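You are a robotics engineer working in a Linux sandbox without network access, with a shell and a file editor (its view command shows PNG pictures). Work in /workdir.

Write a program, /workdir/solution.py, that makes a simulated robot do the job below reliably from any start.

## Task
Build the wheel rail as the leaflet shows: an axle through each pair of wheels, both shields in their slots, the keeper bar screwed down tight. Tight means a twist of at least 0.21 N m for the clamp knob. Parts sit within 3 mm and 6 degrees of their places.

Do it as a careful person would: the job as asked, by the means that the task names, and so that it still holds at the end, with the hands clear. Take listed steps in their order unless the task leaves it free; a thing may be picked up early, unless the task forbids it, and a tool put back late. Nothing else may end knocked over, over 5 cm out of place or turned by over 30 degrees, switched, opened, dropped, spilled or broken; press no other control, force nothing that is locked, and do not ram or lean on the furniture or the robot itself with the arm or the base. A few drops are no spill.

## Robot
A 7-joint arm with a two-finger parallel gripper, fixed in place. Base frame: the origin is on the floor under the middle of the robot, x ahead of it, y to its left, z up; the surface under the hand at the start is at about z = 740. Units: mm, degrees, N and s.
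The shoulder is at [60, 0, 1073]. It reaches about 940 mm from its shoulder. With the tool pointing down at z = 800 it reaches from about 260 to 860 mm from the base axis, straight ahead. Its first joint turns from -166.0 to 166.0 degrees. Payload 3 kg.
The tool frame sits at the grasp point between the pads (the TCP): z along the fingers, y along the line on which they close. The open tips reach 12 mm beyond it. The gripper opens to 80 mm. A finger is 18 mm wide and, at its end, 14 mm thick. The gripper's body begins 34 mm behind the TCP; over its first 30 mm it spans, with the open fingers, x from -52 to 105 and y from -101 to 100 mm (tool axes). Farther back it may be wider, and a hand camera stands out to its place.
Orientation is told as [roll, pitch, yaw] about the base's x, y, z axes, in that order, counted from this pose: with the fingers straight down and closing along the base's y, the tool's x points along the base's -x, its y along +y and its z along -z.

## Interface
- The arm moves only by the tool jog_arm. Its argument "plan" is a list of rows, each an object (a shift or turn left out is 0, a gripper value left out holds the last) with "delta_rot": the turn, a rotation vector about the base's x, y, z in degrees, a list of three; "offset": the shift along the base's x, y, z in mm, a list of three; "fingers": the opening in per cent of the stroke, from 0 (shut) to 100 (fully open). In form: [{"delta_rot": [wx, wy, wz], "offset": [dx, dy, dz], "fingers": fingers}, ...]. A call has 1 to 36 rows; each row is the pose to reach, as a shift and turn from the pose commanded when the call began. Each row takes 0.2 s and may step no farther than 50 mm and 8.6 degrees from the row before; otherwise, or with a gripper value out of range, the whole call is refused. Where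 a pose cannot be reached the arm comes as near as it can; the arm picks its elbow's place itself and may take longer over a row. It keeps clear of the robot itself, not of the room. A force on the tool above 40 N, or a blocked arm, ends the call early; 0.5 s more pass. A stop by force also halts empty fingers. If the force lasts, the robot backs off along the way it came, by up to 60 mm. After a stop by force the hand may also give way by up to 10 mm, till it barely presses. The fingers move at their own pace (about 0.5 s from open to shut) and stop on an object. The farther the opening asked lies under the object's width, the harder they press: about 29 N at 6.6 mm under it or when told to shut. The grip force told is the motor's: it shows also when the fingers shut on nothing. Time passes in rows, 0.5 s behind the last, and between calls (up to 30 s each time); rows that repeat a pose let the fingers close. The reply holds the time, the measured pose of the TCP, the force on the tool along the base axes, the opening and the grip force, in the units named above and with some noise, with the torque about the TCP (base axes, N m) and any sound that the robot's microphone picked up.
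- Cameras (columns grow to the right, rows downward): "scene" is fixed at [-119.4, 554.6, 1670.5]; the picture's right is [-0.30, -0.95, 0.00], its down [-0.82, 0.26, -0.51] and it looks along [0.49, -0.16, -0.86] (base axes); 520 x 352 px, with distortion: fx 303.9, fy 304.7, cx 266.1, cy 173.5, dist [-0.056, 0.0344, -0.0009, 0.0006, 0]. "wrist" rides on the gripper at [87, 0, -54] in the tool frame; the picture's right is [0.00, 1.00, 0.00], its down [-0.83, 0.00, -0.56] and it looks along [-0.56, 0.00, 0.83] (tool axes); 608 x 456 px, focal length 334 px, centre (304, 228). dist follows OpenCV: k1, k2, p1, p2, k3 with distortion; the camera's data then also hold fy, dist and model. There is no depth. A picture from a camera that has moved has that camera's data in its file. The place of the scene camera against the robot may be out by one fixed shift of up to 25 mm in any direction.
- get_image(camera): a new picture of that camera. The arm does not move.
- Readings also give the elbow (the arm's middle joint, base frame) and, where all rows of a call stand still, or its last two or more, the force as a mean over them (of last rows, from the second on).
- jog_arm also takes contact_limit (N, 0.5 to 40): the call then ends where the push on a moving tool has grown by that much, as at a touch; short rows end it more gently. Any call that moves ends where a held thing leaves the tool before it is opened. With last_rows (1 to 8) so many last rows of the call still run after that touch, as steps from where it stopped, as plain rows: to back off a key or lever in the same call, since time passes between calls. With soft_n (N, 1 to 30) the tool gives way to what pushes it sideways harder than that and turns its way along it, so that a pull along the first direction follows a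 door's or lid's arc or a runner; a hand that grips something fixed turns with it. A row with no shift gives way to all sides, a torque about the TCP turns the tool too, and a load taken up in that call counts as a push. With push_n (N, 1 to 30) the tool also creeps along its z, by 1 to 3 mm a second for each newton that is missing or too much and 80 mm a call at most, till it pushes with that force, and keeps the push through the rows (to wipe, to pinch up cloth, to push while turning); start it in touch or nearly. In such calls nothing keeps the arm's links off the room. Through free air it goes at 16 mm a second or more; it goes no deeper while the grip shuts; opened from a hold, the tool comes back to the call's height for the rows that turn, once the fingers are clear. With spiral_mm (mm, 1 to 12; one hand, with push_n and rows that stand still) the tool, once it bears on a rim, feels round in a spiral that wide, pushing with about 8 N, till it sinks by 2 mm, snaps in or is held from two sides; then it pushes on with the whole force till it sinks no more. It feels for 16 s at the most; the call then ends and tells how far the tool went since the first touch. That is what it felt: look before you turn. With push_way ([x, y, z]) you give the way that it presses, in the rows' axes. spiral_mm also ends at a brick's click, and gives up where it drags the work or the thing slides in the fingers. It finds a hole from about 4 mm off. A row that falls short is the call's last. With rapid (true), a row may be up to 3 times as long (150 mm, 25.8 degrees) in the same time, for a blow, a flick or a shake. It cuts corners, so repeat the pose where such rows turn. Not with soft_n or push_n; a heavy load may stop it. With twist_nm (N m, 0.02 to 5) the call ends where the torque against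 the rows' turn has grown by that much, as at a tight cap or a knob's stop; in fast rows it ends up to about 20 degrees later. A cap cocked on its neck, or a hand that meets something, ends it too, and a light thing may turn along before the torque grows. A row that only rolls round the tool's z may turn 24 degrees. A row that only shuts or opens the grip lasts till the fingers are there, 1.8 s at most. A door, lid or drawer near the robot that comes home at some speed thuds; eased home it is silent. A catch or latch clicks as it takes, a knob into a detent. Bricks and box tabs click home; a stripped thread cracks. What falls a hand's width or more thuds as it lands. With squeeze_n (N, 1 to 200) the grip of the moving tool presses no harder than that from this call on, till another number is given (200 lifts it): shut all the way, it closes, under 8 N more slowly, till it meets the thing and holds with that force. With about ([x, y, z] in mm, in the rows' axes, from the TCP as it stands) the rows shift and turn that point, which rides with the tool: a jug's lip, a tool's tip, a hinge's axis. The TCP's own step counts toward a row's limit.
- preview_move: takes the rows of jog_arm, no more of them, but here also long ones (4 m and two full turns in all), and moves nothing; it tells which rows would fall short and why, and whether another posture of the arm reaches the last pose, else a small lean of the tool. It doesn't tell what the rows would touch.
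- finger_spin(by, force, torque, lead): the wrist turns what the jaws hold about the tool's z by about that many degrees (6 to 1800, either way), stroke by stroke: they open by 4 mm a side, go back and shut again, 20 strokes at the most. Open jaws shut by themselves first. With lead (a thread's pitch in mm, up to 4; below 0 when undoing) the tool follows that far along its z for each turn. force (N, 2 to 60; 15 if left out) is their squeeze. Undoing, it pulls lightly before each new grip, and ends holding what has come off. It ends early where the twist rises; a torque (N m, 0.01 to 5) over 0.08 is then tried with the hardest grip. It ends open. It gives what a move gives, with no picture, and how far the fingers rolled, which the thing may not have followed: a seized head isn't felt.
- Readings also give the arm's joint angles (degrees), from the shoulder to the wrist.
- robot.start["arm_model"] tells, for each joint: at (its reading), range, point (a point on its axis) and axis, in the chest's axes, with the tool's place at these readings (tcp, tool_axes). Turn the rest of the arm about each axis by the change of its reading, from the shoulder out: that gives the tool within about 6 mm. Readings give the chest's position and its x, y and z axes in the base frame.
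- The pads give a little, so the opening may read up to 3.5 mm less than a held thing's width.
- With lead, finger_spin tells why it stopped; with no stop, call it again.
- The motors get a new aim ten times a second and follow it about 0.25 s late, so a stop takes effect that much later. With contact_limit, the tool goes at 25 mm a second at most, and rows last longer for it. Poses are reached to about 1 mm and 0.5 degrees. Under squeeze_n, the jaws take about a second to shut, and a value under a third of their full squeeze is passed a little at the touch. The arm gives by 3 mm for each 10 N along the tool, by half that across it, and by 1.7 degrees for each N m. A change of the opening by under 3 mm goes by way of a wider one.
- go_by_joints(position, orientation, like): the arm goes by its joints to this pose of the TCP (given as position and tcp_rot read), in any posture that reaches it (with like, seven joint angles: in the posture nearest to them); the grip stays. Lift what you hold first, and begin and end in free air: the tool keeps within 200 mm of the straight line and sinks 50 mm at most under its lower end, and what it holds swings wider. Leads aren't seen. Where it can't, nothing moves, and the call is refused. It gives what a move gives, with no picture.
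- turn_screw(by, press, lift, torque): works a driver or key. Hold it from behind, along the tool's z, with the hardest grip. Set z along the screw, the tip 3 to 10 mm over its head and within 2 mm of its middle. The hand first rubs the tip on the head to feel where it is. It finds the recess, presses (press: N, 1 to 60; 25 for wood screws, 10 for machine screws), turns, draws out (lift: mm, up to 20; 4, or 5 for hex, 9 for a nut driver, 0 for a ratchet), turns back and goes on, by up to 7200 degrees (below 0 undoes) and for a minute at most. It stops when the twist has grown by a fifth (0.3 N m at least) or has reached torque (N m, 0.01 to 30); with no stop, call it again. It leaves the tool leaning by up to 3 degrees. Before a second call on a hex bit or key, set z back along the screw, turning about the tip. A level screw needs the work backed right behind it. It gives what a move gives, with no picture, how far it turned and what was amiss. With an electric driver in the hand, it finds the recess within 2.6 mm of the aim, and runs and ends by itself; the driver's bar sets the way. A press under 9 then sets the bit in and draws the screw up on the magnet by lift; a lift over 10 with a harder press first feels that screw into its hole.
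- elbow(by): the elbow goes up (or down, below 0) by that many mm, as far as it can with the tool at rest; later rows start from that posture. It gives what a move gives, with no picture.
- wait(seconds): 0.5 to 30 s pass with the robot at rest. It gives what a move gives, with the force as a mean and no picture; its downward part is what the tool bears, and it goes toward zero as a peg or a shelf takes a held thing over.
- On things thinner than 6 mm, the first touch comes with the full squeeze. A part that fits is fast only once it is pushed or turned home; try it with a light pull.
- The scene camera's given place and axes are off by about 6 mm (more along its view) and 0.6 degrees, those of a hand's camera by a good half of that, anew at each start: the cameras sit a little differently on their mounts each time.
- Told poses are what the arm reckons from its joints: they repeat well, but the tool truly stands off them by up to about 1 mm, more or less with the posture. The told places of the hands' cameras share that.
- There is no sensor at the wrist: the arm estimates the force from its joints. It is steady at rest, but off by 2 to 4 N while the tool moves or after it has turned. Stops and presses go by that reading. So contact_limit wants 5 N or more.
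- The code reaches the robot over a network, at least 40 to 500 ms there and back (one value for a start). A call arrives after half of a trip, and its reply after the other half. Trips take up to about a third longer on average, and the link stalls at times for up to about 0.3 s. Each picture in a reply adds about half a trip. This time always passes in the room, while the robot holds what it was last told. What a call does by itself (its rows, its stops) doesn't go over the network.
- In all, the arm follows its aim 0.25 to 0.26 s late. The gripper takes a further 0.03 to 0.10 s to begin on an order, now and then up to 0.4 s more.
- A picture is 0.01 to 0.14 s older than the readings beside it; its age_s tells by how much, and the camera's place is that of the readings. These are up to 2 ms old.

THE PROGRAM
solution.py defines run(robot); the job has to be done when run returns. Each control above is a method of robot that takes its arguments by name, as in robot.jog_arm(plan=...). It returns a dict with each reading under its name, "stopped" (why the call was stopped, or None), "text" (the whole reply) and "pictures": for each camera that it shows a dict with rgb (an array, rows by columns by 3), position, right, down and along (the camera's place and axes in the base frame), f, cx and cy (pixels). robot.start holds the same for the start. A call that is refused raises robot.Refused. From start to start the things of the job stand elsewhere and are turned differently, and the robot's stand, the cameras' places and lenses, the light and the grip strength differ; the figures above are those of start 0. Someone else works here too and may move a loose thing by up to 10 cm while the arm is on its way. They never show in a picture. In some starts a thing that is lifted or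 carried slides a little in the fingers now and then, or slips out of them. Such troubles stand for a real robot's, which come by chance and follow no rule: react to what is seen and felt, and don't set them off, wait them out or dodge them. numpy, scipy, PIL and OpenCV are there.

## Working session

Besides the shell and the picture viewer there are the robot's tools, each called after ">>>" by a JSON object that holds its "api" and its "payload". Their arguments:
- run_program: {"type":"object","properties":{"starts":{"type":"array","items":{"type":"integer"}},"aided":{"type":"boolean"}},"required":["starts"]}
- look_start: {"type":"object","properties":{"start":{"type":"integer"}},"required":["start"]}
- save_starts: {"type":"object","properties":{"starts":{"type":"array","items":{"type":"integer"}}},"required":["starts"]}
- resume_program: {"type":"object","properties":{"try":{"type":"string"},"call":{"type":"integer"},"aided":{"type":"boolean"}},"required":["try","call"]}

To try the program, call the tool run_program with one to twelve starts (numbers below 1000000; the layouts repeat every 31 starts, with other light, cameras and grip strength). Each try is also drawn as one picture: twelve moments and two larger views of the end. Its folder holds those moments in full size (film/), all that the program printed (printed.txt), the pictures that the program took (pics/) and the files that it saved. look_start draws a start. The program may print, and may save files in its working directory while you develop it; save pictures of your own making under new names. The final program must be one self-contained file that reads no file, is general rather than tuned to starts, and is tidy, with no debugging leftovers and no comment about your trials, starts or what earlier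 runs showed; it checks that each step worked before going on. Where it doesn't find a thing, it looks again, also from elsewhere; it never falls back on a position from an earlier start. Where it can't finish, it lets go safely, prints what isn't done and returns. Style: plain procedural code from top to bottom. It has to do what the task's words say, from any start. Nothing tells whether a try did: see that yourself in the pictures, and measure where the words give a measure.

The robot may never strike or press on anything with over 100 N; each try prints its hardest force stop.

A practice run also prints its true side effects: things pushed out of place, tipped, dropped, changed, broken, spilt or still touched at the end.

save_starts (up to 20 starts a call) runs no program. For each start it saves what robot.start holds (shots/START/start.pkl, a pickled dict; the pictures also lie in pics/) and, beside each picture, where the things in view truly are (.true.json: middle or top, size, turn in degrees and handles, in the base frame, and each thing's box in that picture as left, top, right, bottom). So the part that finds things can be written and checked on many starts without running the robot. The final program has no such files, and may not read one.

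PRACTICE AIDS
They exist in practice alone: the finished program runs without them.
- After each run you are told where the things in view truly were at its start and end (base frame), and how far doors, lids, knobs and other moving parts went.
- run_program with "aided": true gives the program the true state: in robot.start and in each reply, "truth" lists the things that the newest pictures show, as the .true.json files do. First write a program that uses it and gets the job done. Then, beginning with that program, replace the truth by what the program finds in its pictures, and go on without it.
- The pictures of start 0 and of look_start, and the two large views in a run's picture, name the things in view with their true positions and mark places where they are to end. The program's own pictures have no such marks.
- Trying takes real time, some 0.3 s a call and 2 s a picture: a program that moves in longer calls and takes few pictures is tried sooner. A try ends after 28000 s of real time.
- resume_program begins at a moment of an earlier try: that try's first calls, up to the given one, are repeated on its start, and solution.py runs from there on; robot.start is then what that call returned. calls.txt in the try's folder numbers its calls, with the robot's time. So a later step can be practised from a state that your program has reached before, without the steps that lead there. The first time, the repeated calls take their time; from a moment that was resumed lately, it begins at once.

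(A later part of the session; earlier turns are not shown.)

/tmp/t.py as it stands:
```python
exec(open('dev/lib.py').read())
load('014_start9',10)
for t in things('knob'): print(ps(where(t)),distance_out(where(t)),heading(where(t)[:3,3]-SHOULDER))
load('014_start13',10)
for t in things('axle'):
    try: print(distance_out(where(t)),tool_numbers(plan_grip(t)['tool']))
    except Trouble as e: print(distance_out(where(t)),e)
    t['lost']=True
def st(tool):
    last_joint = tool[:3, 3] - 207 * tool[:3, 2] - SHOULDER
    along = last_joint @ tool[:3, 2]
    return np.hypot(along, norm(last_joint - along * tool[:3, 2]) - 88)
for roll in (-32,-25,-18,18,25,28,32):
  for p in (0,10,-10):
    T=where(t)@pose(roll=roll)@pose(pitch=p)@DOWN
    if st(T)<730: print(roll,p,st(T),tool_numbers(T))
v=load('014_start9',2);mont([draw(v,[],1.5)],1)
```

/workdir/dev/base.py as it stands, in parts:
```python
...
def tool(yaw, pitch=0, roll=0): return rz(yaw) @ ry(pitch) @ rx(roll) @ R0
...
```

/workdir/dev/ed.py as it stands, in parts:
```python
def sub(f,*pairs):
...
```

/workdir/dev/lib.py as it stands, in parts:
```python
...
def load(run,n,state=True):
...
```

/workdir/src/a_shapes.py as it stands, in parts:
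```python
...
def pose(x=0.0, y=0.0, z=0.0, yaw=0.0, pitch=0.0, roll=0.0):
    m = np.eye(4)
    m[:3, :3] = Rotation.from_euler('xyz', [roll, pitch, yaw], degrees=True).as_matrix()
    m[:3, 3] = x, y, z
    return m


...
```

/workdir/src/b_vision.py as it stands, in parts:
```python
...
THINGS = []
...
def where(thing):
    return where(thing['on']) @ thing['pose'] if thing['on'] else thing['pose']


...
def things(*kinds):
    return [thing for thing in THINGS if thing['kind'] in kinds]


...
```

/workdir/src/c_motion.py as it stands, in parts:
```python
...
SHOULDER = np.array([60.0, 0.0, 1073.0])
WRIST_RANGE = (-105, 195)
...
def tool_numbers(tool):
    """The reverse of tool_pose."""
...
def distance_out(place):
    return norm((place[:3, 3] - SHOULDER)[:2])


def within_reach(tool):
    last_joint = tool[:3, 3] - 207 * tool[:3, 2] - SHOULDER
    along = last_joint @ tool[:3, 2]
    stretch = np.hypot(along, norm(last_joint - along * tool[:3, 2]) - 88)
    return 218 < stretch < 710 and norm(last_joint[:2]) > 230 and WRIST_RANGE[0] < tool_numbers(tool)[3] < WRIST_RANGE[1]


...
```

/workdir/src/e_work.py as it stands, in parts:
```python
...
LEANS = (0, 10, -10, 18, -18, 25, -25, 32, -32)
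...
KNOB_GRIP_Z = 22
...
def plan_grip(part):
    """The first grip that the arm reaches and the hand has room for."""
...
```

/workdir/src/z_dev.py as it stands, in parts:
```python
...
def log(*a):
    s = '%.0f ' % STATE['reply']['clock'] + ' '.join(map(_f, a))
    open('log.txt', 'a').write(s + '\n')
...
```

```bash
cd /workdir && cat src/e_work.py
```

```text
# ---------------------------------------------------------------- taking and setting down

LEANS = (0, 10, -10, 18, -18, 25, -25, 32, -32)
ROCKS = (0, 2, -2, 4, -4, 8, -8, 13, -13, 19, -19)
KNOB_GRIP_Z = 22
# For each part: the width between the fingers, the tool's pose on it, and whether it can be built in
# with that grip. A part that can only be had with another grip is first set down within easy reach.
GRIPS = {
    'wheel': [(20, pose(z=21), True)] + [(55.5, pose(yaw=90, pitch=lean) @ pose(z=3), False) for lean in LEANS],
    'axle': [(7.3, pose(), True)],
    'shield': [(3.5, pose(z=20), True)],
    'keeper': [(16, pose(z=35), True)],
    'knob': [(25, pose(z=KNOB_GRIP_Z - 5, pitch=lean) @ pose(z=5), True) for lean in LEANS],
}
# How the hand may swing with a grip: about a round part's axis, or so that the part rocks into line.
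SWINGS = {
    'wheel': [pose(pitch=lean) for lean in (0, 8, -8, 15, -15)],
    'axle': [pose(roll=lean) for lean in LEANS],
    'shield': [pose(roll=rock) for rock in ROCKS[:5]],
    'keeper': [pose(z=25, roll=rock) @ pose(z=-25) for rock in ROCKS],
    'knob': [pose(z=17 + abs(rock) / 9, yaw=yaw, roll=rock) @ pose(z=-17)
             for rock in (0, 7, -7, 13, -13, 19, -19) for yaw in (0, 15, -15)],
}


def ways_round(place, step=180):
    return [place @ pose(yaw=yaw) for yaw in range(0, 360, step)]


def plan_grip(part):
    """The first grip that the arm reaches and the hand has room for."""
    kind = part['kind']
    choices = list(product(GRIPS[kind], SWINGS[kind]))
    choices.sort(key=lambda choice: (not choice[0][2], round(norm(turn_between(np.eye(4), choice[1])))))
    for (width, on_part, final), swing in choices:
        places = [place @ swing for place in ways_round(where(part), 60 if kind == 'knob' else 180)]
        places.sort(key=lambda place: abs(tool_numbers(place @ on_part @ DOWN)[3] - 50))
        for place, room in product(places, (14, 7)):
            tool = raised(place @ on_part @ DOWN, floor_under(place) + 12.5)
            above = tool @ pose(z=-42 if width > 50 else -22)
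            if all(hand_fits(step, width + room, [part]) for step in [tool, above] + line(above, raised(above), 40)):
                return {'tool': tool, 'above': above, 'place': place, 'width': width, 'opening': width + room,
                        'final': final}
    raise Trouble(f'the hand cannot get at the {kind}')


def take(part):
    """Measures the part and grips it. Returns whether the grip will do to build it in."""
    kind, views = part['kind'], []
    spread = {'knob': (5, 5, 8, 1, 1, 30), 'keeper': (4, 4, 6, 2, 2, 1.5)}.get(kind, level(4, 2, 0.3))
    if kind in ('shield', 'keeper', 'knob') or not part['on']:
        views.append(look_down_on(part))
        measure(part, views, level(8, spread[5], 6 * (kind == 'keeper') + 0.01))
    grip = plan_grip(part)
    travel(raised(grip['above']), 80 if kind == 'axle' else grip['opening'])
    views.append(snap())
    if part['on'] and len(views) == 1:
        measure(part['on'], views, level(5, 2))
    measure(part, views, spread)
    grip = plan_grip(part)
    if norm(turn_between(STATE['aim'], grip['above'])) > 7:
        travel(raised(grip['above']))
    path = line(STATE['aim'], grip['above'], 30) + [grip['above']]
    follow(path, [grip['opening']] * len(path))
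    if not feel(grip['tool'], 9) and height_over(grip['tool']) > 2:
        raise Trouble(f'the fingers met something on the way to the {kind}')
    off = apply(inv(TOOL['pose']), grip['tool'][:3, 3])
    set_fingers(0)
    log('gripped', kind, STATE['opening'], off, tool_numbers(grip['tool']))  #DEV
    if abs(STATE['opening'] - grip['width']) > 2:
        set_fingers(grip['opening'])
        raise Trouble(f'the fingers did not get the {kind}')
    part.update({'rest': (part['on'], part['pose']), 'width': STATE['opening'],
                 'on': TOOL, 'pose': pose(off[0], 0, off[2]) @ inv(grip['tool']) @ grip['place']})
    move(moved(STATE['aim'], UP * 20), 10)
    return grip['final']


def holding(part, place):
    """The tool's pose with which the held part is at that place."""
    return place @ inv(part['pose'])


def best_way_round(part, place, roll):
    """Of the two equal poses at a place, the one that suits the wrist best; None if the hand fits at neither."""
    places = [p for p in ways_round(place) if hand_fits(moved(holding(part, p), UP * 4), part['width'] + 5)]
    return min(places, key=lambda p: abs(tool_numbers(holding(part, p))[3] - roll), default=None)


def measure_held(part, view):
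    """Measures how the part sits in the fingers, where it may have slid."""
    spread = {'wheel': (6, 0.5, 4, 0.3, 0.001, 0.3), 'axle': (3, 0.5, 1, 0.001, 2, 0.3),
              'keeper': (0.01, 0.5, 3, 0.1, 3, 0.2), 'knob': (3, 0.5, 3, 0.3, 0.3, 0.5)}[part['kind']]
    gripped, fits = part['pose'], []
    for slide in (0, 3, 6, 9):
        part['pose'] = moved(gripped, (0, 0, slide))
        fits.append((fit(part, [view], spread, TOOL['pose'][:3, :3]) - 0.05 * (slide > 0), part['pose']))
    share, part['pose'] = max(fits, key=lambda result: result[0])
    log('held', part['kind'], share, (part['pose'] - gripped)[:3, 3], turn_between(gripped, part['pose']), np.array([f[0] for f in fits]))  #DEV
    if share < 0.3:
        part['pose'] = gripped
        raise Trouble(f"the {part['kind']} sits askew in the fingers")


def bring_over(part, support, seat, roll=90):
    """Carries the part over a seat, measures it and the support, and returns the tool's goal."""
    place = best_way_round(part, where(support) @ seat, roll)
    if place is None:
        raise Trouble(f"the hand has no room to put the {part['kind']} in")
    seat = inv(where(support)) @ place
    travel(raised(holding(part, place)))
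    view = snap()
    if part['kind'] != 'shield':
        measure_held(part, view)
    measure(support, [view], level(5, 2))
    return holding(part, where(support) @ seat)


def height_over(goal):
    return (TOOL['pose'] - goal)[2, 3]


def feel_for_rim(goal, rim):
    """Rests the held shield beside its slots, which levels it in the fingers, and returns the
    height over the goal at which it does rest there."""
    beside = goal @ pose(y=5 * np.sign((goal - where(the('frame')))[:3, 3] @ goal[:3, 1]))
    move(moved(beside, UP * (rim + 14)))
    if feel(moved(beside, UP * (rim - 12)), step=2):
        raise Trouble('the shield does not meet the posts')
    log('rim', height_over(goal) - rim)  #DEV
    rim = height_over(goal)
    move(moved(beside, UP * (rim + 3)))
    return rim


def lower_into(goal, rim, depth, stir=0.0):
    """Lowers the held part to the tool's goal, through an opening whose rim it meets so far above that.
    Where it stops short, it circles under a light push, ever wider. Returns whether it got in so deep."""
    move(moved(goal, UP * (rim + 3)))
    log('entry', inv(goal) @ TOOL['pose'])  #DEV
    for radius in (stir, 1.2, 2, 3):
        if radius:
            top = min(height_over(goal), rim + 0.5)
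            follow([moved(goal, radius * min(1, 0.4 + t) * turn(UP * 1440 * t)[:, 0] + UP * (top - 0.5 - 3.5 * t))
                    for t in np.linspace(0, 1, 25)], contact_limit=14)
        feel(moved(goal, -UP))
        log('lowered', radius, height_over(goal))  #DEV
        if height_over(goal) < max(rim - depth, 1.5):
            return True
    return False


def let_go(part, on, room=5):
    set_place(part, where(part), on)
    follow([raised(STATE['aim'], TOOL['pose'][2, 3])] * 3, [None, None, part['width'] + room])


def set_down(part):
    """Puts the held part into the nearest free slot of its rack or, if it has none, back where it stood."""
    kind = part['kind']
    if kind not in RACKS:
        on, rest = part['rest']
        goal = holding(part, where(on) @ rest if on else rest)
        travel(moved(goal, UP * 20))
        feel(moved(goal, -UP * 8))
        let_go(part, on, 10)
        return
    rack, slots = the(RACKS[kind][0]), RACKS[kind][1]
    others = [where(other) for other in things(kind) if other is not part and known(other)]
    roll = tool_numbers(TOOL['pose'])[3]
    for slot in sorted(slots, key=lambda slot: distance_out(where(rack) @ slot)):
        place = where(rack) @ slot
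        if all(norm((other - place)[:3, 3]) > 30 for other in others) and best_way_round(part, place, roll) is not None:
            goal = bring_over(part, rack, slot, roll)
            rim = feel_for_rim(goal, 16) if kind == 'shield' else {'wheel': 9, 'axle': 5}[kind]
            if lower_into(goal, rim, {'wheel': 6, 'axle': 3, 'shield': 12}[kind], 1.8 * (kind == 'shield')):
                let_go(part, rack, 10)
                part['pose'] = slot
                return
    raise Trouble(f'there is no place to set the {kind} down')


# ---------------------------------------------------------------- wheels, shields and keeper

def leave_in_frame(part, room=5):
    part['placed'] = True
    let_go(part, the('frame'), room)


def put_wheel(wheel, seat):
    if not lower_into(bring_over(wheel, the('frame'), seat @ pose(z=1.5)), 33, 24):
        raise Trouble('the wheel does not go into its cradle')
    leave_in_frame(wheel)


def put_shield(shield, seat):
    """The ribs stop the fingers, so the shield slides the last bit by itself."""
    goal = bring_over(shield, the('frame'), seat @ pose(z=8.5))
    if not lower_into(goal, feel_for_rim(goal, 19.9), 17, stir=1.8):
        raise Trouble('the shield does not go into its slots')
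    leave_in_frame(shield)


def put_keeper(keeper, seat):
    """The wheels stop the fingers, so the keeper slides the last bit by itself."""
    if not lower_into(bring_over(keeper, the('frame'), seat @ pose(z=8)), 7.3, 4, stir=1.5):
        raise Trouble('the keeper does not go over the studs')
    leave_in_frame(keeper, 3.5)


def check_seated(part, seat):
    """Looks whether the part sits in its seat; if not, it is to be taken again."""
    kind = part['kind']
    if kind == 'wheel' and norm((STATE['aim'] - where(part))[:2, 3]) < 10:
        move(raised(STATE['aim']))
        view = snap()
    else:
        view = look_down_on(the('frame'), 275)
    part['pose'] = seat
    measure(the('frame'), [view], level(5, 2))
    part['placed'] = False
    measure(part, [view], level(4, 2, 4) if kind == 'wheel' else (2, 2, 4, 0.5, 1, 0.5))
    ends = grid(both(SHAPES[kind]['high'][0]), 0, 0)
    if abs(apply(part['pose'], ends) - apply(seat, ends)).max() > (4 if kind == 'wheel' else 3):
        raise Trouble(f'the {kind} is not in its seat')
    part.update({'placed': True, 'pose': seat})


# ---------------------------------------------------------------- axles

NUDGES = ((0, 0), (0, -1), (1.2, 0), (-1.2, 0), (0, 1), (2.4, -0.5), (-2.4, -0.5), (0, -2), (0, 2))
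RIB_STOP = 50


def plan_axle(axle, seat):
    """Where the axle starts, in the frame's axes: from either side, its tail lifted if need be."""
    frame = where(the('frame'))
    for lift, home in product((0, 3, 5), ways_round(seat)):
        start = home @ pose(x=34, pitch=-lift) @ pose(x=46)
        place = best_way_round(axle, frame @ start, 0)
        if place is not None and all_clear([(SHAPES['axle'], place)], things('frame', 'wheel', 'axle'), 1):
            return inv(frame) @ place, lift
    raise Trouble('there is no room beside the frame to push the axle in')


def axle_home(axle, seat):
    """The axle's seat, with its x towards the side that the axle comes from."""
    return max(ways_round(where(the('frame')) @ seat), key=lambda home: (inv(home) @ where(axle))[0, 3])


def slide_axle(axle, home, lift=0):
    """Slides the held axle in till the fingers are at the rib, shifting it a little where it catches.
    Returns whether it went in."""
    start = STATE['aim']
    flat = moved(start, 0, home[:3, 1] * lift)
    on_axle = apply(flat, axle['pose'][:3, 3] * [0, 1, 1])
    end = moved(flat, apply(home, (RIB_STOP, 0, 0)) - on_axle)
    for aside, up in NUDGES:
        nudge = home[:3, 1] * aside + UP * up
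        if lift:
            feel(moved(start, nudge - home[:3, 0] * 12), 12)
        feel(moved(end, nudge), 12)
        short = (TOOL['pose'] - end)[:3, 3] @ home[:3, 0]
        log('axle in', aside, up, short)  #DEV
        if short < 3:
            return True
        move(start if lift else moved(end, home[:3, 0] * (short + 5)), 5)
    return False


def put_axle(axle, seat):
    start, lift = plan_axle(axle, seat)
    goal = bring_over(axle, the('frame'), start, 0)
    move(moved(goal, UP * 13))
    feel(goal)
    if not slide_axle(axle, axle_home(axle, seat), lift):
        move(goal, 5)
        raise Trouble('the axle does not go into the first wheel')
    leave_in_frame(axle, 8)


def push_axle_home(axle, seat):
    """Takes the axle by its tail to lead it through the second wheel, then pushes on its end."""
    home = axle_home(axle, seat)
    facing = min(ways_round(home), key=lambda way: abs(tool_numbers(way @ DOWN)[3] - tool_numbers(STATE['aim'])[3]))

    def at(distance, up=0):
        return moved(facing @ DOWN, home[:3, 0] * distance + UP * up)

    def out(place):
        return (inv(home) @ place)[0, 3]

    tail = out(where(axle)) + 46
    approach(at(max(tail - 14, RIB_STOP)), 15)
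    if tail > 70:
        set_fingers(0)
        if abs(STATE['opening'] - axle['width']) < 2:
            axle['on'], axle['pose'] = TOOL, inv(at(tail - 14)) @ home @ pose(x=tail - 46)
            if not slide_axle(axle, home):
                axle['placed'] = False
                move(at(113), 5)
                raise Trouble('the axle does not go into the second wheel')
        let_go(axle, the('frame'), 8)
    move(at(out(where(axle)) + 60))
    set_fingers(0)
    feel(at(54.8, 2), 15)
    short = out(TOOL['pose']) - 54.8
    log('axle home', short)  #DEV
    set_place(axle, home @ pose(x=short), the('frame'))
    move(at(59 + short, 2))
    if short > 1.5:
        raise Trouble('the axle does not go home')


# ---------------------------------------------------------------- knobs

THREAD_PITCH = 1.0
THREAD_LENGTH = 6.1


def put_knob(knob, seat):
    if not lower_into(bring_over(knob, the('frame'), seat @ pose(z=THREAD_LENGTH, yaw=30), 120), 5.2, 2.7):
        raise Trouble('the knob does not go onto its stud')
    place = STATE['aim'] @ knob['pose']
    follow([holding(knob, place @ pose(yaw=-angle)) for angle in np.linspace(7.5, 60, 8)])
    knob['strokes'] = 1
    leave_in_frame(knob, 12)


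def tighten_knob(knob, seat):
    """Turns the knob home in sixths of a turn, as wider strokes would meet the keeper's leg.
    It is tight when it stands against the full grip, so that its lobes force the jaws apart."""
    tools = [place @ DOWN for place in ways_round(where(the('frame')) @ seat @ pose(z=KNOB_GRIP_Z, yaw=30))]
    start = min(tools, key=lambda tool: abs(tool_numbers(tool)[3] - 120))

    def at(*angles):
        gap = max(0, THREAD_LENGTH - THREAD_PITCH * knob['strokes'] / 6)
        return [moved(start, UP * gap, -UP * angle) for angle in angles]

    new_grip, openings = (60, 60, 40, 20, 0, 0, 0), [None] + [37] * 5 + [0]
    approach(at(60)[0], 37)
    if 'FAST' in globals(): return  #DEV
    while knob['strokes'] + 3 <= 6 * (THREAD_LENGTH - 0.8) / THREAD_PITCH:
        knob['strokes'] += 3
        follow(3 * at(*new_grip, 20, 40, 60), 3 * (openings + [0] * 3))
        log('spun', knob['strokes'], STATE['opening'])  #DEV
        if abs(STATE['opening'] - knob['width']) > 1.2:
            break
    tight = False
    while not tight and knob['strokes'] < 70 and STATE['opening'] > 20:
        knob['strokes'] += 1
        follow(at(*new_grip), openings)
        for angle in (20, 40, 60):
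            before = STATE['opening']
            follow(at(angle - 13, angle - 6, angle))
            log('turned', knob['strokes'], angle, STATE['opening'], STATE['reply']['torque'][2])  #DEV
            tight = STATE['opening'] > max(before + 0.4, knob['width'] + 1.2)
            if tight:
                break
    let_go(knob, the('frame'), 12)
    log('released', STATE['reply']['torque'][2])  #DEV
    knob['pose'] = seat
    view = look_down_on(knob, 200)
    measure(the('frame'), [view], level(5, 2))
    knob['placed'] = tight
    measure(knob, [view], level(1.5, 30, 7))
    knob['placed'] = tight or (knob['pose'] - seat)[2, 3] < THREAD_LENGTH - 1
    if not tight:
        knob['strokes'] = 40
        raise Trouble('the knob does not get tight')


# ---------------------------------------------------------------- the job

STEPS = ([('wheel', pose(x, y, 43.3), put_wheel, check_seated) for x in STATIONS for y in (19.8, -19.8)]
         + [('axle', pose(x, 0, 44.4, yaw=-90), put_axle, push_axle_home) for x in STATIONS]
         + [('shield', pose(0, y, 35), put_shield, check_seated) for y in (50.55, -50.55)]
         + [('keeper', pose(z=28.7), put_keeper, check_seated)]
         + [('knob', pose(x, 0, 33.2), put_knob, tighten_knob) for x in both(STUD_X)])


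def do_step(robot, kind, seat, put, finish):
    """Builds one part in, going on after any trouble from the state that it left. Returns whether it is in."""
    part = min((thing for thing in things(kind) if not thing['placed']),
               key=lambda thing: (not known(thing), distance_out(where(thing))))
    for attempt in range(8):
        try:
            if held() and attempt % 3 == 2:
                set_down(part)
            find([the('frame'), part])
            if not part['placed']:
                if not held() and not take(part):
                    set_down(part)
                    continue
                put(part, seat)
            finish(part, seat)
            return True
        except (Trouble, robot.Refused) as trouble:
            print(f'Trouble: {trouble}.')
            log('TROUBLE', trouble, TOOL['pose'], STATE['opening']); snap()  #DEV
    return False


def clear_hand(robot):
    """Sets down what the hand may hold, and lifts it clear of the work."""
    for part in held():
        try:
            set_down(part)
        except (Trouble, robot.Refused):
            set_place(part, where(part), None)
            feel(moved(STATE['aim'], UP * (STATE['bench'] - STATE['aim'][2, 3])))
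            set_fingers(part['width'] + 10)
    move(raised(STATE['aim'], 960))


def run(robot):
    done = 0
    try:
        if 'RESUME' in globals(): done = resume(robot)  #DEV
        begin(robot)
        find_everything()
        while done < len(STEPS) and do_step(robot, *STEPS[done]):
            done += 1
            log('==== DONE', done, STEPS[done - 1][0])  #DEV
        clear_hand(robot)
    except (Trouble, robot.Refused) as trouble:
        print(f'Trouble: {trouble}.')
    missing = [step[0] for step in STEPS[done:]]
    print('Not built in: ' + ', '.join(missing) if missing else 'The wheel rail is built.')
```

```bash
cd /workdir && cat src/z_dev.py dev/build.py dev/fast.py dev/resume.py dev/ed.py dev/lib.py; ls dev runs shots
```

```text
import pickle as _pk, time as _tm
_N = [0]
def _f(a):
    if isinstance(a, np.ndarray):
        if a.shape == (4, 4): a = np.r_[a[:3, 3], Rotation.from_matrix(a[:3, :3]).as_euler('xyz', degrees=True)]
        return '[' + ' '.join('%.2f' % x if abs(x) < 10 else '%.1f' % x for x in a) + ']'
    return '%.2f' % a if isinstance(a, (float, np.floating)) else str(a)
def log(*a):
    s = '%.0f ' % STATE['reply']['clock'] + ' '.join(map(_f, a))
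    open('log.txt', 'a').write(s + '\n')
def trace(n, options, miss, miss_turn):
    r = STATE['reply']
    extra = [l for l in r['text'].split('\n') if l.split(':')[0] not in ('clock','position','tcp_rot','ft_force','torque','opening','grip_force','joint angles','elbow','chest position','chest axes',"joints allow a turn about the tool's z of") and 'mean f' not in l]
    log('    .', n, options or '', TOOL['pose'][:3, 3], miss, miss_turn, r['ft_force'], r['torque'][2], r['opening'], r['grip_force'], [int(q) for q in r['joint angles']], extra or '')
def keep(tool):
    _N[0] += 1
    log('  pic', _N[0])
    _pk.dump({'tool': tool, 'opening': STATE['opening'], 'state': {k: v for k, v in STATE.items() if k not in ('robot', 'reply', 'views')}, 'things': THINGS, 'TOOL': TOOL}, open('v%03d.pkl' % _N[0], 'wb'))
def resume(robot):
    import base64
    d = _pk.loads(base64.b64decode(RESUME))
    STATE.update(d['state']); THINGS[:] = d['things']; STATE['robot'] = robot
    for t in THINGS:
        if t['on'] and t['on']['id'] == -1: t['on'] = TOOL
    note(robot.jog_arm(plan=[{}]))
    for t in THINGS: t.setdefault('placed', t.get('done', False)); t.setdefault('least share', 0.3)
    globals().update(begin=lambda r: 0, find_everything=lambda: 0)
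    return globals().get('DONE', sum(t['placed'] for t in THINGS))
import glob,sys,re
final='final' in sys.argv
s=''.join(open(f).read() for f in sorted(glob.glob('/workdir/src/*.py')) if not(final and 'z_dev' in f))
if final: s=''.join(l for l in s.splitlines(True) if '#DEV' not in l)
for a in sys.argv[1:]:
    if a.endswith('.py'): s+=open(a).read()
open('/workdir/solution.py','w').write(s);compile(s,'s','exec');print(len(s.splitlines()))
FAST=1
"""python dev/resume.py 014_start19 PIC [extra.py] -> builds solution.py, prints the call number"""
import sys,base64,os
run,n=sys.argv[1],int(sys.argv[2])
open('/tmp/res.py','w').write('RESUME=%r\n'%base64.b64encode(open(f'/workdir/runs/{run}/v{n:03d}.pkl','rb').read()))
os.system('python /workdir/dev/build.py /tmp/res.py '+' '.join(sys.argv[3:]))
import glob
L=[l for l in open(f'/workdir/runs/{run}/calls.txt') if 'get_image' in l and 'scene' not in l]
t=float([l for l in open(f'/workdir/runs/{run}/log.txt') if l.strip().endswith(f'pic {n}')][0].split()[0])
print(min(L,key=lambda l:abs(float(l.split()[1])-t)))
def sub(f,*pairs):
    import glob
    f=glob.glob(f'/workdir/src/{f}_*.py')[0];s=open(f).read()
    for a,b in zip(pairs[::2],pairs[1::2]):
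        if isinstance(a,tuple):
            i=s.index(a[0]);j=s.index(a[1],i+1) if a[1] else len(s);s=s[:i]+b+s[j:]
        else:
            assert s.count(a)==1,(s.count(a),a);s=s.replace(a,b)
    open(f,'w').write(s)
import pickle,time,glob,sys
t0=time.time()
for f in sorted(glob.glob('/workdir/src/[a-y]_*.py')): exec(compile(open(f).read(),f,'exec'))
np.set_printoptions(precision=2,suppress=True,linewidth=170)
def old(path,corr=True):
    d=pickle.load(open(path,'rb'));p=d['pic']
    N=np.eye(4);a=np.radians(34.2);N[:3,:3]=np.array([[0,1,0],[-np.cos(a),0,-np.sin(a)],[-np.sin(a),0,np.cos(a)]]).T;N[:3,3]=86.6,0,-53.6
    T=np.eye(4);T[:3,:3]=Rotation.from_matrix(np.array([p['right'],p['down'],p['along']]).T).as_matrix()@N[:3,:3].T;T[:3,3]=d['p']
    STATE.setdefault('mount',N@moved(np.eye(4),[-1.66,2.92,-.46],[.34,.1,-.09]) if corr else N);STATE.setdefault('finger margin',1 if corr else 5)
    v=make_view(p,T,d['opening']);v['truth']=d['truth'];return v
def ps(m): return np.r_[m[:3,3],Rotation.from_matrix(m[:3,:3]).as_euler('xyz',degrees=True)]
def draw(view,things=None,sc=2,crop=None,fingers=False):
    im=cv2.resize((255*(view['rgb'][:,:,::-1]/255)**.75).astype('B'),None,fx=sc,fy=sc,interpolation=cv2.INTER_CUBIC)
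    px=[visible_edges(t,view)[1] for t in (THINGS if things is None else things)]
    if fingers:
        for s,p in view['fingers']:
            P=apply(p,s['edges'][:,0]);px.append(project(view,P[~hidden(P,camera(view)[:3,3],view['fingers'])])[0])
    for x,y in np.vstack(px+[np.zeros((0,2))]): cv2.circle(im,(int((x+.5)*sc),int((y+.5)*sc)),int(sc>=2),(255,0,255),-1)
    im=im[::-1,::-1]
    if crop: im=im[int(crop[1]*sc):int(crop[3]*sc),int(crop[0]*sc):int(crop[2]*sc)]
    return im
def mont(ims,cols,out='a'):
    h=max(i.shape[0] for i in ims);w=max(i.shape[1] for i in ims)
    ims=[cv2.copyMakeBorder(np.ascontiguousarray(i),0,h-i.shape[0],0,w-i.shape[1],0) for i in ims]
    while len(ims)%cols: ims.append(ims[0]*0)
    cv2.imwrite('/workdir/view/'+out+'.png',np.vstack([np.hstack(ims[i:i+cols]) for i in range(0,len(ims),cols)]))
def tune(kind,build,par,pairs,steps=(1,.4,.15),spread=None,axes=None):
    """pairs: (thing, views). coordinate search on sizes"""
    def score(p,w):
        SHAPES[kind]=make_shape(build(**p),step=1.2);s=[]
        for t,vs in pairs:
            for u,_ in pairs: u['lost']=u.get('solo') and u is not t
            for v in vs:
                P,q,n=visible_edges(t,v)
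                if len(P): g=edge_profiles(v,q,n,3);k=np.exp(-.5*(np.arange(-6,7)/2/w)**2);s.append(np.sqrt(g+3)@k/k.sum())
        return np.concatenate(s).mean()
    for st,w in zip(steps,(1.2,.6,.3)):
        for rep in range(2):
            score(par,w)
            if spread:
                for t,vs in pairs:
                    for u,_ in pairs: u['lost']=u.get('solo') and u is not t
                    t['share']=fit(t,vs,spread)
            b=score(par,w)
            for k in par:
                for d in (st,-st):
                    n=0
                    while n<5 and (s:=score({**par,k:par[k]+d},w))>b: b=s;par[k]+=d;n+=1
                    if n: break
    score(par,w);print(kind,{k:round(v,2) for k,v in par.items()})
    for t,_ in pairs: print('  ',ps(t['pose']),round(t.get('share',0),2))
import json,os
def load(run,n,state=True):
    run=glob.glob(f'/workdir/runs/{run}')[0]
    d=pickle.load(open(f'{run}/v{n:03d}.pkl','rb'))
    fs=sorted(glob.glob(run+'/pics/*_wrist.png'));fs=[f for f in fs if not os.path.basename(f).startswith('000')]
    v=make_view({'rgb':cv2.imread(fs[n-1])[:,:,::-1],'f':333.8,'cx':304,'cy':228},d['tool'],d['opening'])
    if state:
        STATE.clear();STATE.update(d['state']);THINGS[:]=d['things'];TOOL['pose']=d['TOOL']['pose']
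        for t in THINGS:
            if t['on'] and t['on']['id']==-1: t['on']=TOOL
    return v
def log(*a): print(*[ps(x) if getattr(x,'shape',0)==(4,4) else round(x,2) if isinstance(x,float) else x for x in a])
dev:
base.py
build.py
ed.py
exp0.py
exp1.py
fast.py
frame.pkl
lib.py
m2.pkl
meas.py
mont.py
ortho_all.py
resume.py
run_note.txt
show.py
t.py
t_find.py
tri.py

runs:
002_start1
004_start2
005_start2
006_start2
007_start2
008_start2
009_start2
010_start2
011_start2
012_start0
012_start12
012_start15
012_start20
012_start26
012_start4
012_start5
012_start9
013_start0
013_start13
013_start19
013_start9
014_start0
014_start13
014_start19
014_start9
015_start19
016_start1
016_start13
016_start15
016_start20
016_start27
016_start28
016_start3
016_start4
016_start5
016_start6
016_start7
016_start8
017_start3

shots:
0
1
10
11
12
13
14
15
16
17
18
19
2
20
21
22
23
24
25
26
27
28
29
3
30
4
5
6
7
8
9
```

```bash
cd /workdir && cat dev/t.py; echo ------; cat dev/t_find.py; echo -----; ls shots/9 shots/9/pics; python -c "
import json
d=json.load(open('shots/9/pics/000_scene.true.json'))
print(type(d), len(d))
for t in (d if isinstance(d,list) else d.get('things',d)): print(t)
"; nproc; free -g
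```

```text
exec(open('dev/lib.py').read())
for s in (0,9,13,19):
    V=[load(f'013_start{s}',n) for n in range(1,10)];fr=the('frame');THINGS.clear();STATE['mount']=STATE['told mount']
    place_camera(V[:5]);THINGS.append(fr)
    it=iter(V[6:]);look_down_on=lambda *a:V[5];travel=lambda *a:0;snap=lambda:next(it)
    aim_camera()
    for v in V[5:]: b=where(fr);measure_frame(v);fr['pose']=b
log=lambda *a:0
THINGS.clear();V=[load(f'013_start0',n) for n in range(1,6)];place_camera(V);M=STATE['mount'];r=np.random.default_rng(1)
for i in range(14):
    e=r.normal(size=6)*[3,3,6,.4,.4,.4];STATE['mount']=M@moved(np.eye(4),e[:3],e[3:]);place_camera(V);print(e,(STATE['mount']@inv(M))[:3,3])
------
exec(open('dev/lib.py').read())
import re
_log=log
def log(*a): L.append(a)
def survey(s): raise Trouble('more')
for run in sys.argv[1:]:
    run=os.path.basename(run)
    load(run,len(glob.glob(f'runs/{run}/v*.pkl'))and 10);ref=[where(t) for t in THINGS[:8]]
    vs=[load(run,n) for n in range(1,6)];THINGS.clear();L=[]
    for kind in ('frame', 'wheel tray', 'axle board', 'shield tray', 'leaflet', 'keeper', 'knob', 'knob'): add_thing(kind, pose())
    for kind, (rack, slots) in RACKS.items():
        for slot in slots: add_thing(kind, slot, the(rack))
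    balance_colours(vs);place_camera(vs);t0=time.time()
    try: find(things(*BOARD_TOPS),vs)
    except Trouble as e: print(e)
    out=[]
    for k in ('frame', 'wheel tray', 'axle board', 'shield tray', 'leaflet', 'keeper', 'knob'):
        out.append(' '.join('%d/%d'%(a[2]*100,a[3]*100) for a in L if a[:2]==('locate',k) and a[2]))
    print(run[9:],'%.0fs'%(time.time()-t0),[int(min(norm((where(t)-r)[:3,3]) for r in ref)) for t in THINGS[:8]],' | '.join(out))
-----
shots/9:
pics
start.pkl

shots/9/pics:
000_scene.json
000_scene.png
000_scene.true.json
000_wrist.json
000_wrist.png
000_wrist.true.json
<class 'dict'> 2
{'name': 'wheel rail frame', 'centre': [692.0, -15.0, 764.0], 'size': [390.0, 124.0, 49.0], 'yaw': -92.0, 'tilt': 0, 'foot_top_z': [740.0, 789.0], 'box': [200, 137, 291, 237]}
{'name': 'rail wheel', 'centre': [522.0, 326.0, 779.0], 'size': [56.0, 56.0, 20.0], 'yaw': -84.0, 'tilt': 90, 'foot_top_z': [749.0, 809.0], 'box': [256, 280, 271, 308]}
{'name': 'rail wheel', 'centre': [531.0, 239.0, 779.0], 'size': [56.0, 56.0, 20.0], 'yaw': -84.0, 'tilt': 90, 'foot_top_z': [749.0, 809.0], 'box': [266, 247, 280, 272]}
{'name': 'rail wheel', 'centre': [584.0, 332.0, 779.0], 'size': [56.0, 56.0, 20.0], 'yaw': -84.0, 'tilt': 90, 'foot_top_z': [749.0, 809.0], 'box': [228, 274, 244, 301]}
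{'name': 'rail wheel', 'centre': [593.0, 245.0, 779.0], 'size': [56.0, 56.0, 20.0], 'yaw': -84.0, 'tilt': 90, 'foot_top_z': [749.0, 809.0], 'box': [241, 242, 255, 266]}
{'name': 'rail wheel', 'centre': [646.0, 339.0, 779.0], 'size': [56.0, 56.0, 20.0], 'yaw': -84.0, 'tilt': 90, 'foot_top_z': [749.0, 809.0], 'box': [202, 268, 219, 294]}
{'name': 'rail wheel', 'centre': [655.0, 251.0, 779.0], 'size': [56.0, 56.0, 20.0], 'yaw': -84.0, 'tilt': 90, 'foot_top_z': [749.0, 809.0], 'box': [216, 237, 231, 261]}
{'name': 'rail wheel', 'centre': [708.0, 345.0, 779.0], 'size': [56.0, 56.0, 20.0], 'yaw': -84.0, 'tilt': 90, 'foot_top_z': [749.0, 809.0], 'box': [176, 262, 194, 288]}
{'name': 'rail wheel', 'centre': [716.0, 257.0, 779.0], 'size': [56.0, 56.0, 20.0], 'yaw': -84.0, 'tilt': 90, 'foot_top_z': [749.0, 809.0], 'box': [191, 232, 207, 255]}
{'name': 'steel axle', 'centre': [725.0, -294.0, 766.0], 'size': [8.0, 8.0, 92.0], 'yaw': -93.0, 'tilt': 90, 'foot_top_z': [762.0, 770.0], 'box': [258, 119, 282, 126]}
{'name': 'steel axle', 'centre': [724.0, -338.0, 766.0], 'size': [8.0, 8.0, 92.0], 'yaw': -93.0, 'tilt': 90, 'foot_top_z': [762.0, 770.0], 'box': [263, 113, 286, 119]}
{'name': 'steel axle', 'centre': [722.0, -382.0, 766.0], 'size': [8.0, 8.0, 92.0], 'yaw': -93.0, 'tilt': 90, 'foot_top_z': [762.0, 770.0], 'box': [267, 107, 291, 113]}
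{'name': 'steel axle', 'centre': [720.0, -426.0, 766.0], 'size': [8.0, 8.0, 92.0], 'yaw': -93.0, 'tilt': 90, 'foot_top_z': [762.0, 770.0], 'box': [271, 101, 294, 108]}
{'name': 'side shield', 'centre': [480.0, -33.0, 768.0], 'size': [284.0, 4.0, 46.0], 'yaw': -93.0, 'tilt': 0, 'foot_top_z': [745.0, 791.0], 'box': [303, 153, 334, 230]}
{'name': 'side shield', 'centre': [522.0, -35.0, 768.0], 'size': [284.0, 4.0, 46.0], 'yaw': -93.0, 'tilt': 0, 'foot_top_z': [745.0, 791.0], 'box': [289, 150, 322, 225]}
{'name': 'keeper bar', 'centre': [566.0, -38.0, 764.0], 'size': [384.0, 22.0, 38.0], 'yaw': -93.0, 'tilt': 0, 'foot_top_z': [745.0, 783.0], 'box': [263, 146, 314, 236]}
2
               total        used        free      shared  buff/cache   available
Mem:               3           0           3           0           0           3
Swap:              0           0           0
```

View /workdir/start0/pics/000_scene.png

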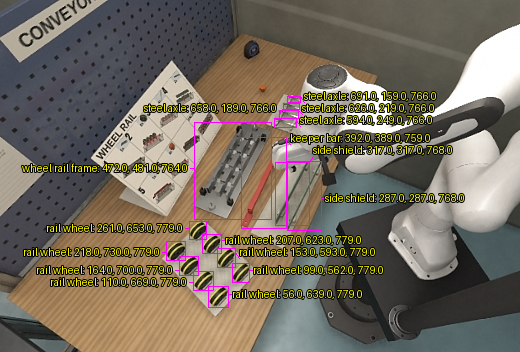

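```bash
cd /workdir && cat > /tmp/k.py <<'E'
import json,numpy as np,glob,pickle,cv2
for s in range(31):
    T={}
    for c in ('scene','wrist'):
        d=json.load(open(f'shots/{s}/pics/000_{c}.true.json'))
        for t in d['things']: T[(t['name'],tuple(t['centre']))]=t
    r=lambda c: np.hypot(c[0]-60,c[1])
    o=[]
    for n in ('wheel rail frame','rail wheel','steel axle','side shield','keeper bar','clamp knob'):
        rs=sorted(r(c) for (m,c) in T if m==n)
        o.append(n.split()[-1]+' '+('%d-%d'%(rs[0],rs[-1]) if len(rs)>1 else '%d'%rs[0] if rs else '-'))
    # knobs from scene picture
    p=pickle.load(open(f'shots/{s}/start.pkl','rb'))['pictures']['scene']
    l=np.log(p['rgb'].astype(float)+8);red=l[...,0]-l[...,1];blue=l[...,2]-l[...,1]
    m=((red>0.5)&(blue<-0.3*red)).astype('B')
    n,lab,st,ce=cv2.connectedComponentsWithStats(m)
    ks=[]
    for a,c in zip(st[1:],ce[1:]):
        if a[4]>8 and a[4]<90 and max(a[2],a[3])<14:
            K=np.array([[p['f'],0,p['cx']],[0,p.get('fy',p['f']),p['cy']],[0,0,1]])
            u=cv2.undistortPoints(np.array([[c+.5]]),K,np.array(p.get('dist',[0]*5),float))[0,0]
            ray=np.array(p['right'])*u[0]+np.array(p['down'])*u[1]+p['along'];P=p['position']+ray*(762-p['position'][2])/ray[2]
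            ks.append('(%d,%d r%d)'%(P[0],P[1],r(P)))
    print(s,' | '.join(o),set(m for m,c in T)-{'wheel rail frame','rail wheel','steel axle','side shield','keeper bar','clamp knob'},*ks)
E
python /tmp/k.py; cat dev/run_note.txt
```

```text
0 frame 633 | wheel 563-746 | axle 589-650 | shield 365-408 | bar 511 | knob - set() (800,275 r790) (617,686 r884) (277,491 r537) (245,502 r535)
1 frame 619 | wheel 514-720 | axle 701-749 | shield 356-398 | bar 441 | knob - set() (695,613 r883) (636,27 r576) (531,236 r527)
2 frame 623 | wheel 506-712 | axle 748-786 | shield 381-422 | bar 466 | knob - set() (640,716 r922) (312,424 r494)
3 frame 569 | wheel 677-823 | axle 542-597 | shield 298-340 | bar 382 | knob - set() (694,103 r642) (712,630 r907) (581,3 r521)
4 frame 688 | wheel 642-846 | axle 671-736 | shield 396-438 | bar 482 | knob - set() (706,726 r972) (341,432 r516) (532,316 r568) (508,273 r525)
5 frame 674 | wheel 505-709 | axle 623-693 | shield 407-449 | bar 493 | knob - set() (905,150 r858) (559,300 r582) (773,632 r953)
6 frame 625 | wheel 567-769 | axle 601-679 | shield 367-407 | bar 473 | knob - set() (826,327 r833) (779,576 r921) (592,107 r543) (246,499 r533)
7 frame 598 | wheel 617-813 | axle 704-712 | shield 390-428 | bar 468 | knob - set() (650,140 r607) (506,65 r451)
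8 frame 638 | wheel 607-798 | axle 637-685 | shield 408-449 | bar 492 | knob - set() (716,366 r751) (747,632 r934) (508,110 r461)
9 frame 632 | wheel 528-734 | axle 727-785 | shield 421-463 | bar 507 | knob - set() (799,-518 r902) (640,-347 r677) (1004,-191 r963)
10 frame 557 | wheel 522-723 | axle 699-781 | shield 298-340 | bar 384 | knob - set() (714,590 r881) (522,0 r462) (539,184 r513) (461,191 r445)
11 frame 657 | wheel 582-787 | axle 606-641 | shield 425-465 | bar 509 | knob - set() (734,363 r765) (745,722 r995) (554,176 r524)
12 frame 699 | wheel 580-776 | axle 687-751 | shield 413-455 | bar 575 | knob - set() (891,257 r870) (841,74 r784)
13 frame 674 | wheel 573-779 | axle 762-843 | shield 430-472 | bar 515 | knob - set() (857,747 r1093) (338,497 r569) (518,284 r540)
14 frame 620 | wheel 524-726 | axle 695-753 | shield 415-458 | bar 502 | knob - set() (747,648 r944) (672,161 r633)
15 frame 730 | wheel 635-831 | axle 729-794 | shield 455-497 | bar 541 | knob - set() (868,763 r1112) (633,63 r577) (530,179 r503) (321,528 r589)
16 frame 634 | wheel 601-790 | axle 506-556 | shield 406-443 | bar 482 | knob - set() (758,-302 r761) (1036,-50 r978) (778,-104 r726) (553,151 r516) (553,286 r570)
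17 frame 639 | wheel 574-777 | axle 768-778 | shield 401-441 | bar 486 | knob 584 set()
18 frame 670 | wheel 629-796 | axle 637-685 | shield 423-464 | bar 509 | knob - set() (760,104 r708) (749,403 r799) (820,733 r1056)
19 frame 611 | wheel 666-872 | axle 672-730 | shield 407-449 | bar 492 | knob - set() (834,-36 r775) (894,561 r1005) (704,-2 r644) (526,245 r527)
20 frame 650 | wheel 668-873 | axle 727-766 | shield 395-437 | bar 494 | knob - set() (693,244 r679) (815,724 r1046) (578,129 r534) (442,293 r482) (323,449 r520) (270,500 r542)
21 frame 642 | wheel 648-818 | axle 569-620 | shield 367-407 | bar 516 | knob - set() (707,313 r719) (807,157 r763)
22 frame 572 | wheel 582-782 | axle 631-735 | shield 313-356 | bar 400 | knob - set() (789,489 r879) (538,-21 r479) (524,48 r466) (440,191 r426)
23 frame 671 | wheel 643-820 | axle 651-694 | shield 456-495 | bar 459 | knob - set() (882,703 r1082) (765,88 r711) (527,122 r482) (69,531 r531)
24 frame 662 | wheel 694-846 | axle 513-586 | shield 386-425 | bar 468 | knob - set() (466,863 r954) (357,422 r517) (366,411 r512)
25 frame 648 | wheel 635-837 | axle 637-739 | shield 418-460 | bar 503 | knob - set() (743,150 r699) (478,146 r443) (370,424 r526)
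26 frame 571 | wheel 628-782 | axle 626-694 | shield 366-408 | bar 451 | knob - set() (812,254 r794) (776,526 r888) (511,37 r452) (596,626 r824)
27 frame 596 | wheel 615-820 | axle 542-597 | shield 344-385 | bar 292 | knob - set() (773,264 r761) (686,605 r871) (408,75 r356) (191,275 r305) (154,285 r300) (100,337 r340) (82,372 r373)
28 frame 531 | wheel 591-793 | axle 563-607 | shield 314-355 | bar 398 | knob - set() (744,492 r843) (617,322 r644) (564,276 r574) (435,191 r421) (314,322 r410) (254,379 r426)
29 frame 674 | wheel 573-751 | axle 654-719 | shield 432-475 | bar 519 | knob - set() (688,714 r952) (623,189 r594) (775,72 r719)
30 frame 628 | wheel 569-757 | axle 690-770 | shield 391-432 | bar 476 | knob - set() (570,901 r1036) (419,371 r516)
```

```bash
cd /workdir && python - <<'E'
exec(open('dev/ed.py').read())
sub('e', "    'axle': [(7.3, pose(), True)],\n", "    'axle': [(7.3, pose(pitch=lean), lean == 0) for lean in LEANS[:5]],\n",
 "    'knob': [(25, pose(z=KNOB_GRIP_Z - 5, pitch=lean) @ pose(z=5), True) for lean in LEANS],\n",
 "    'knob': [(25, pose(z=KNOB_GRIP_Z - 5, pitch=lean) @ pose(x=aside * np.sign(lean), z=5 + aside), True)\n             for aside in (0, 4) for lean in LEANS + (38, -38)],\n")
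sub('c', "    return 218 < stretch < 710 and norm(last_joint[:2]) > 230 and WRIST_RANGE[0] < tool_numbers(tool)[3] < WRIST_RANGE[1]",
 "    roll = tool_numbers(tool)[3]\n    return 218 < stretch < 714 and norm(last_joint[:2]) > 230 and WRIST_RANGE[0] < roll < WRIST_RANGE[1]")
E
cat > dev/t_plan.py <<'E'
exec(open('dev/lib.py').read())
def stretch(tool):
    lj = tool[:3, 3] - 207 * tool[:3, 2] - SHOULDER; al = lj @ tool[:3, 2]
    return np.hypot(al, norm(lj - al * tool[:3, 2]) - 88)
for run in sys.argv[1:]:
    run=os.path.basename(run);load(run,10)
    for t in THINGS: t.setdefault('placed',False)
    out=[]
    for kind in ('wheel','axle','shield','keeper','knob'):
        for p in sorted(things(kind),key=lambda t:distance_out(where(t))):
            t0=time.time()
            try:
                g=plan_grip(p);n=tool_numbers(g['tool'])
                if norm(n[4:])>1 or not g['final']: out.append('%s r%d roll%d lean(%d,%d) s%d %s %.1fs'%(kind,n[0],n[3],n[4],n[5],stretch(g['tool']),'' if g['final'] else 'RELAY',time.time()-t0))
            except Trouble as e: out.append('FAIL %s r%d %.1fs'%(kind,distance_out(where(p)),time.time()-t0))
            p['lost']=True
    print(run,' | '.join(out))
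E
python dev/t_plan.py runs/014_* runs/016_*
```

```text
014_start0 knob r796 roll129 lean(-7,-6) s696  0.0s
014_start13 axle r814 roll39 lean(-7,-6) s713  0.0s | FAIL axle r843 0.1s
014_start19 wheel r814 roll66 lean(13,-6) s711  0.0s | wheel r843 roll163 lean(-5,-17) s708 RELAY 0.0s | wheel r872 roll157 lean(-12,-29) s712 RELAY 0.0s
014_start9 FAIL knob r887 2.0s
016_start1 
016_start13 axle r814 roll39 lean(-7,-6) s713  0.0s | FAIL axle r843 0.1s
016_start15 wheel r828 roll49 lean(11,-9) s713  0.0s
016_start20 wheel r816 roll64 lean(13,-6) s711  0.0s | wheel r841 roll161 lean(-5,-17) s707 RELAY 0.0s | wheel r873 roll153 lean(-6,-32) s708 RELAY 0.0s
016_start27 wheel r818 roll59 lean(12,-7) s710  0.0s | keeper r292 roll71 lean(1,3) s233  0.0s
016_start28 
016_start3 wheel r797 roll21 lean(2,-7) s688  0.0s | wheel r822 roll25 lean(3,-7) s713  0.0s | shield r298 roll75 lean(0,1) s230  0.0s
016_start4 wheel r804 roll64 lean(7,-3) s708  0.0s | wheel r846 roll148 lean(-12,-21) s703 RELAY 0.0s
016_start5 knob r844 roll171 lean(-2,-17) s711  0.0s
016_start6 knob r814 roll44 lean(17,-17) s685  0.1s
016_start7 wheel r810 roll49 lean(6,-5) s708  0.0s
016_start8 
```

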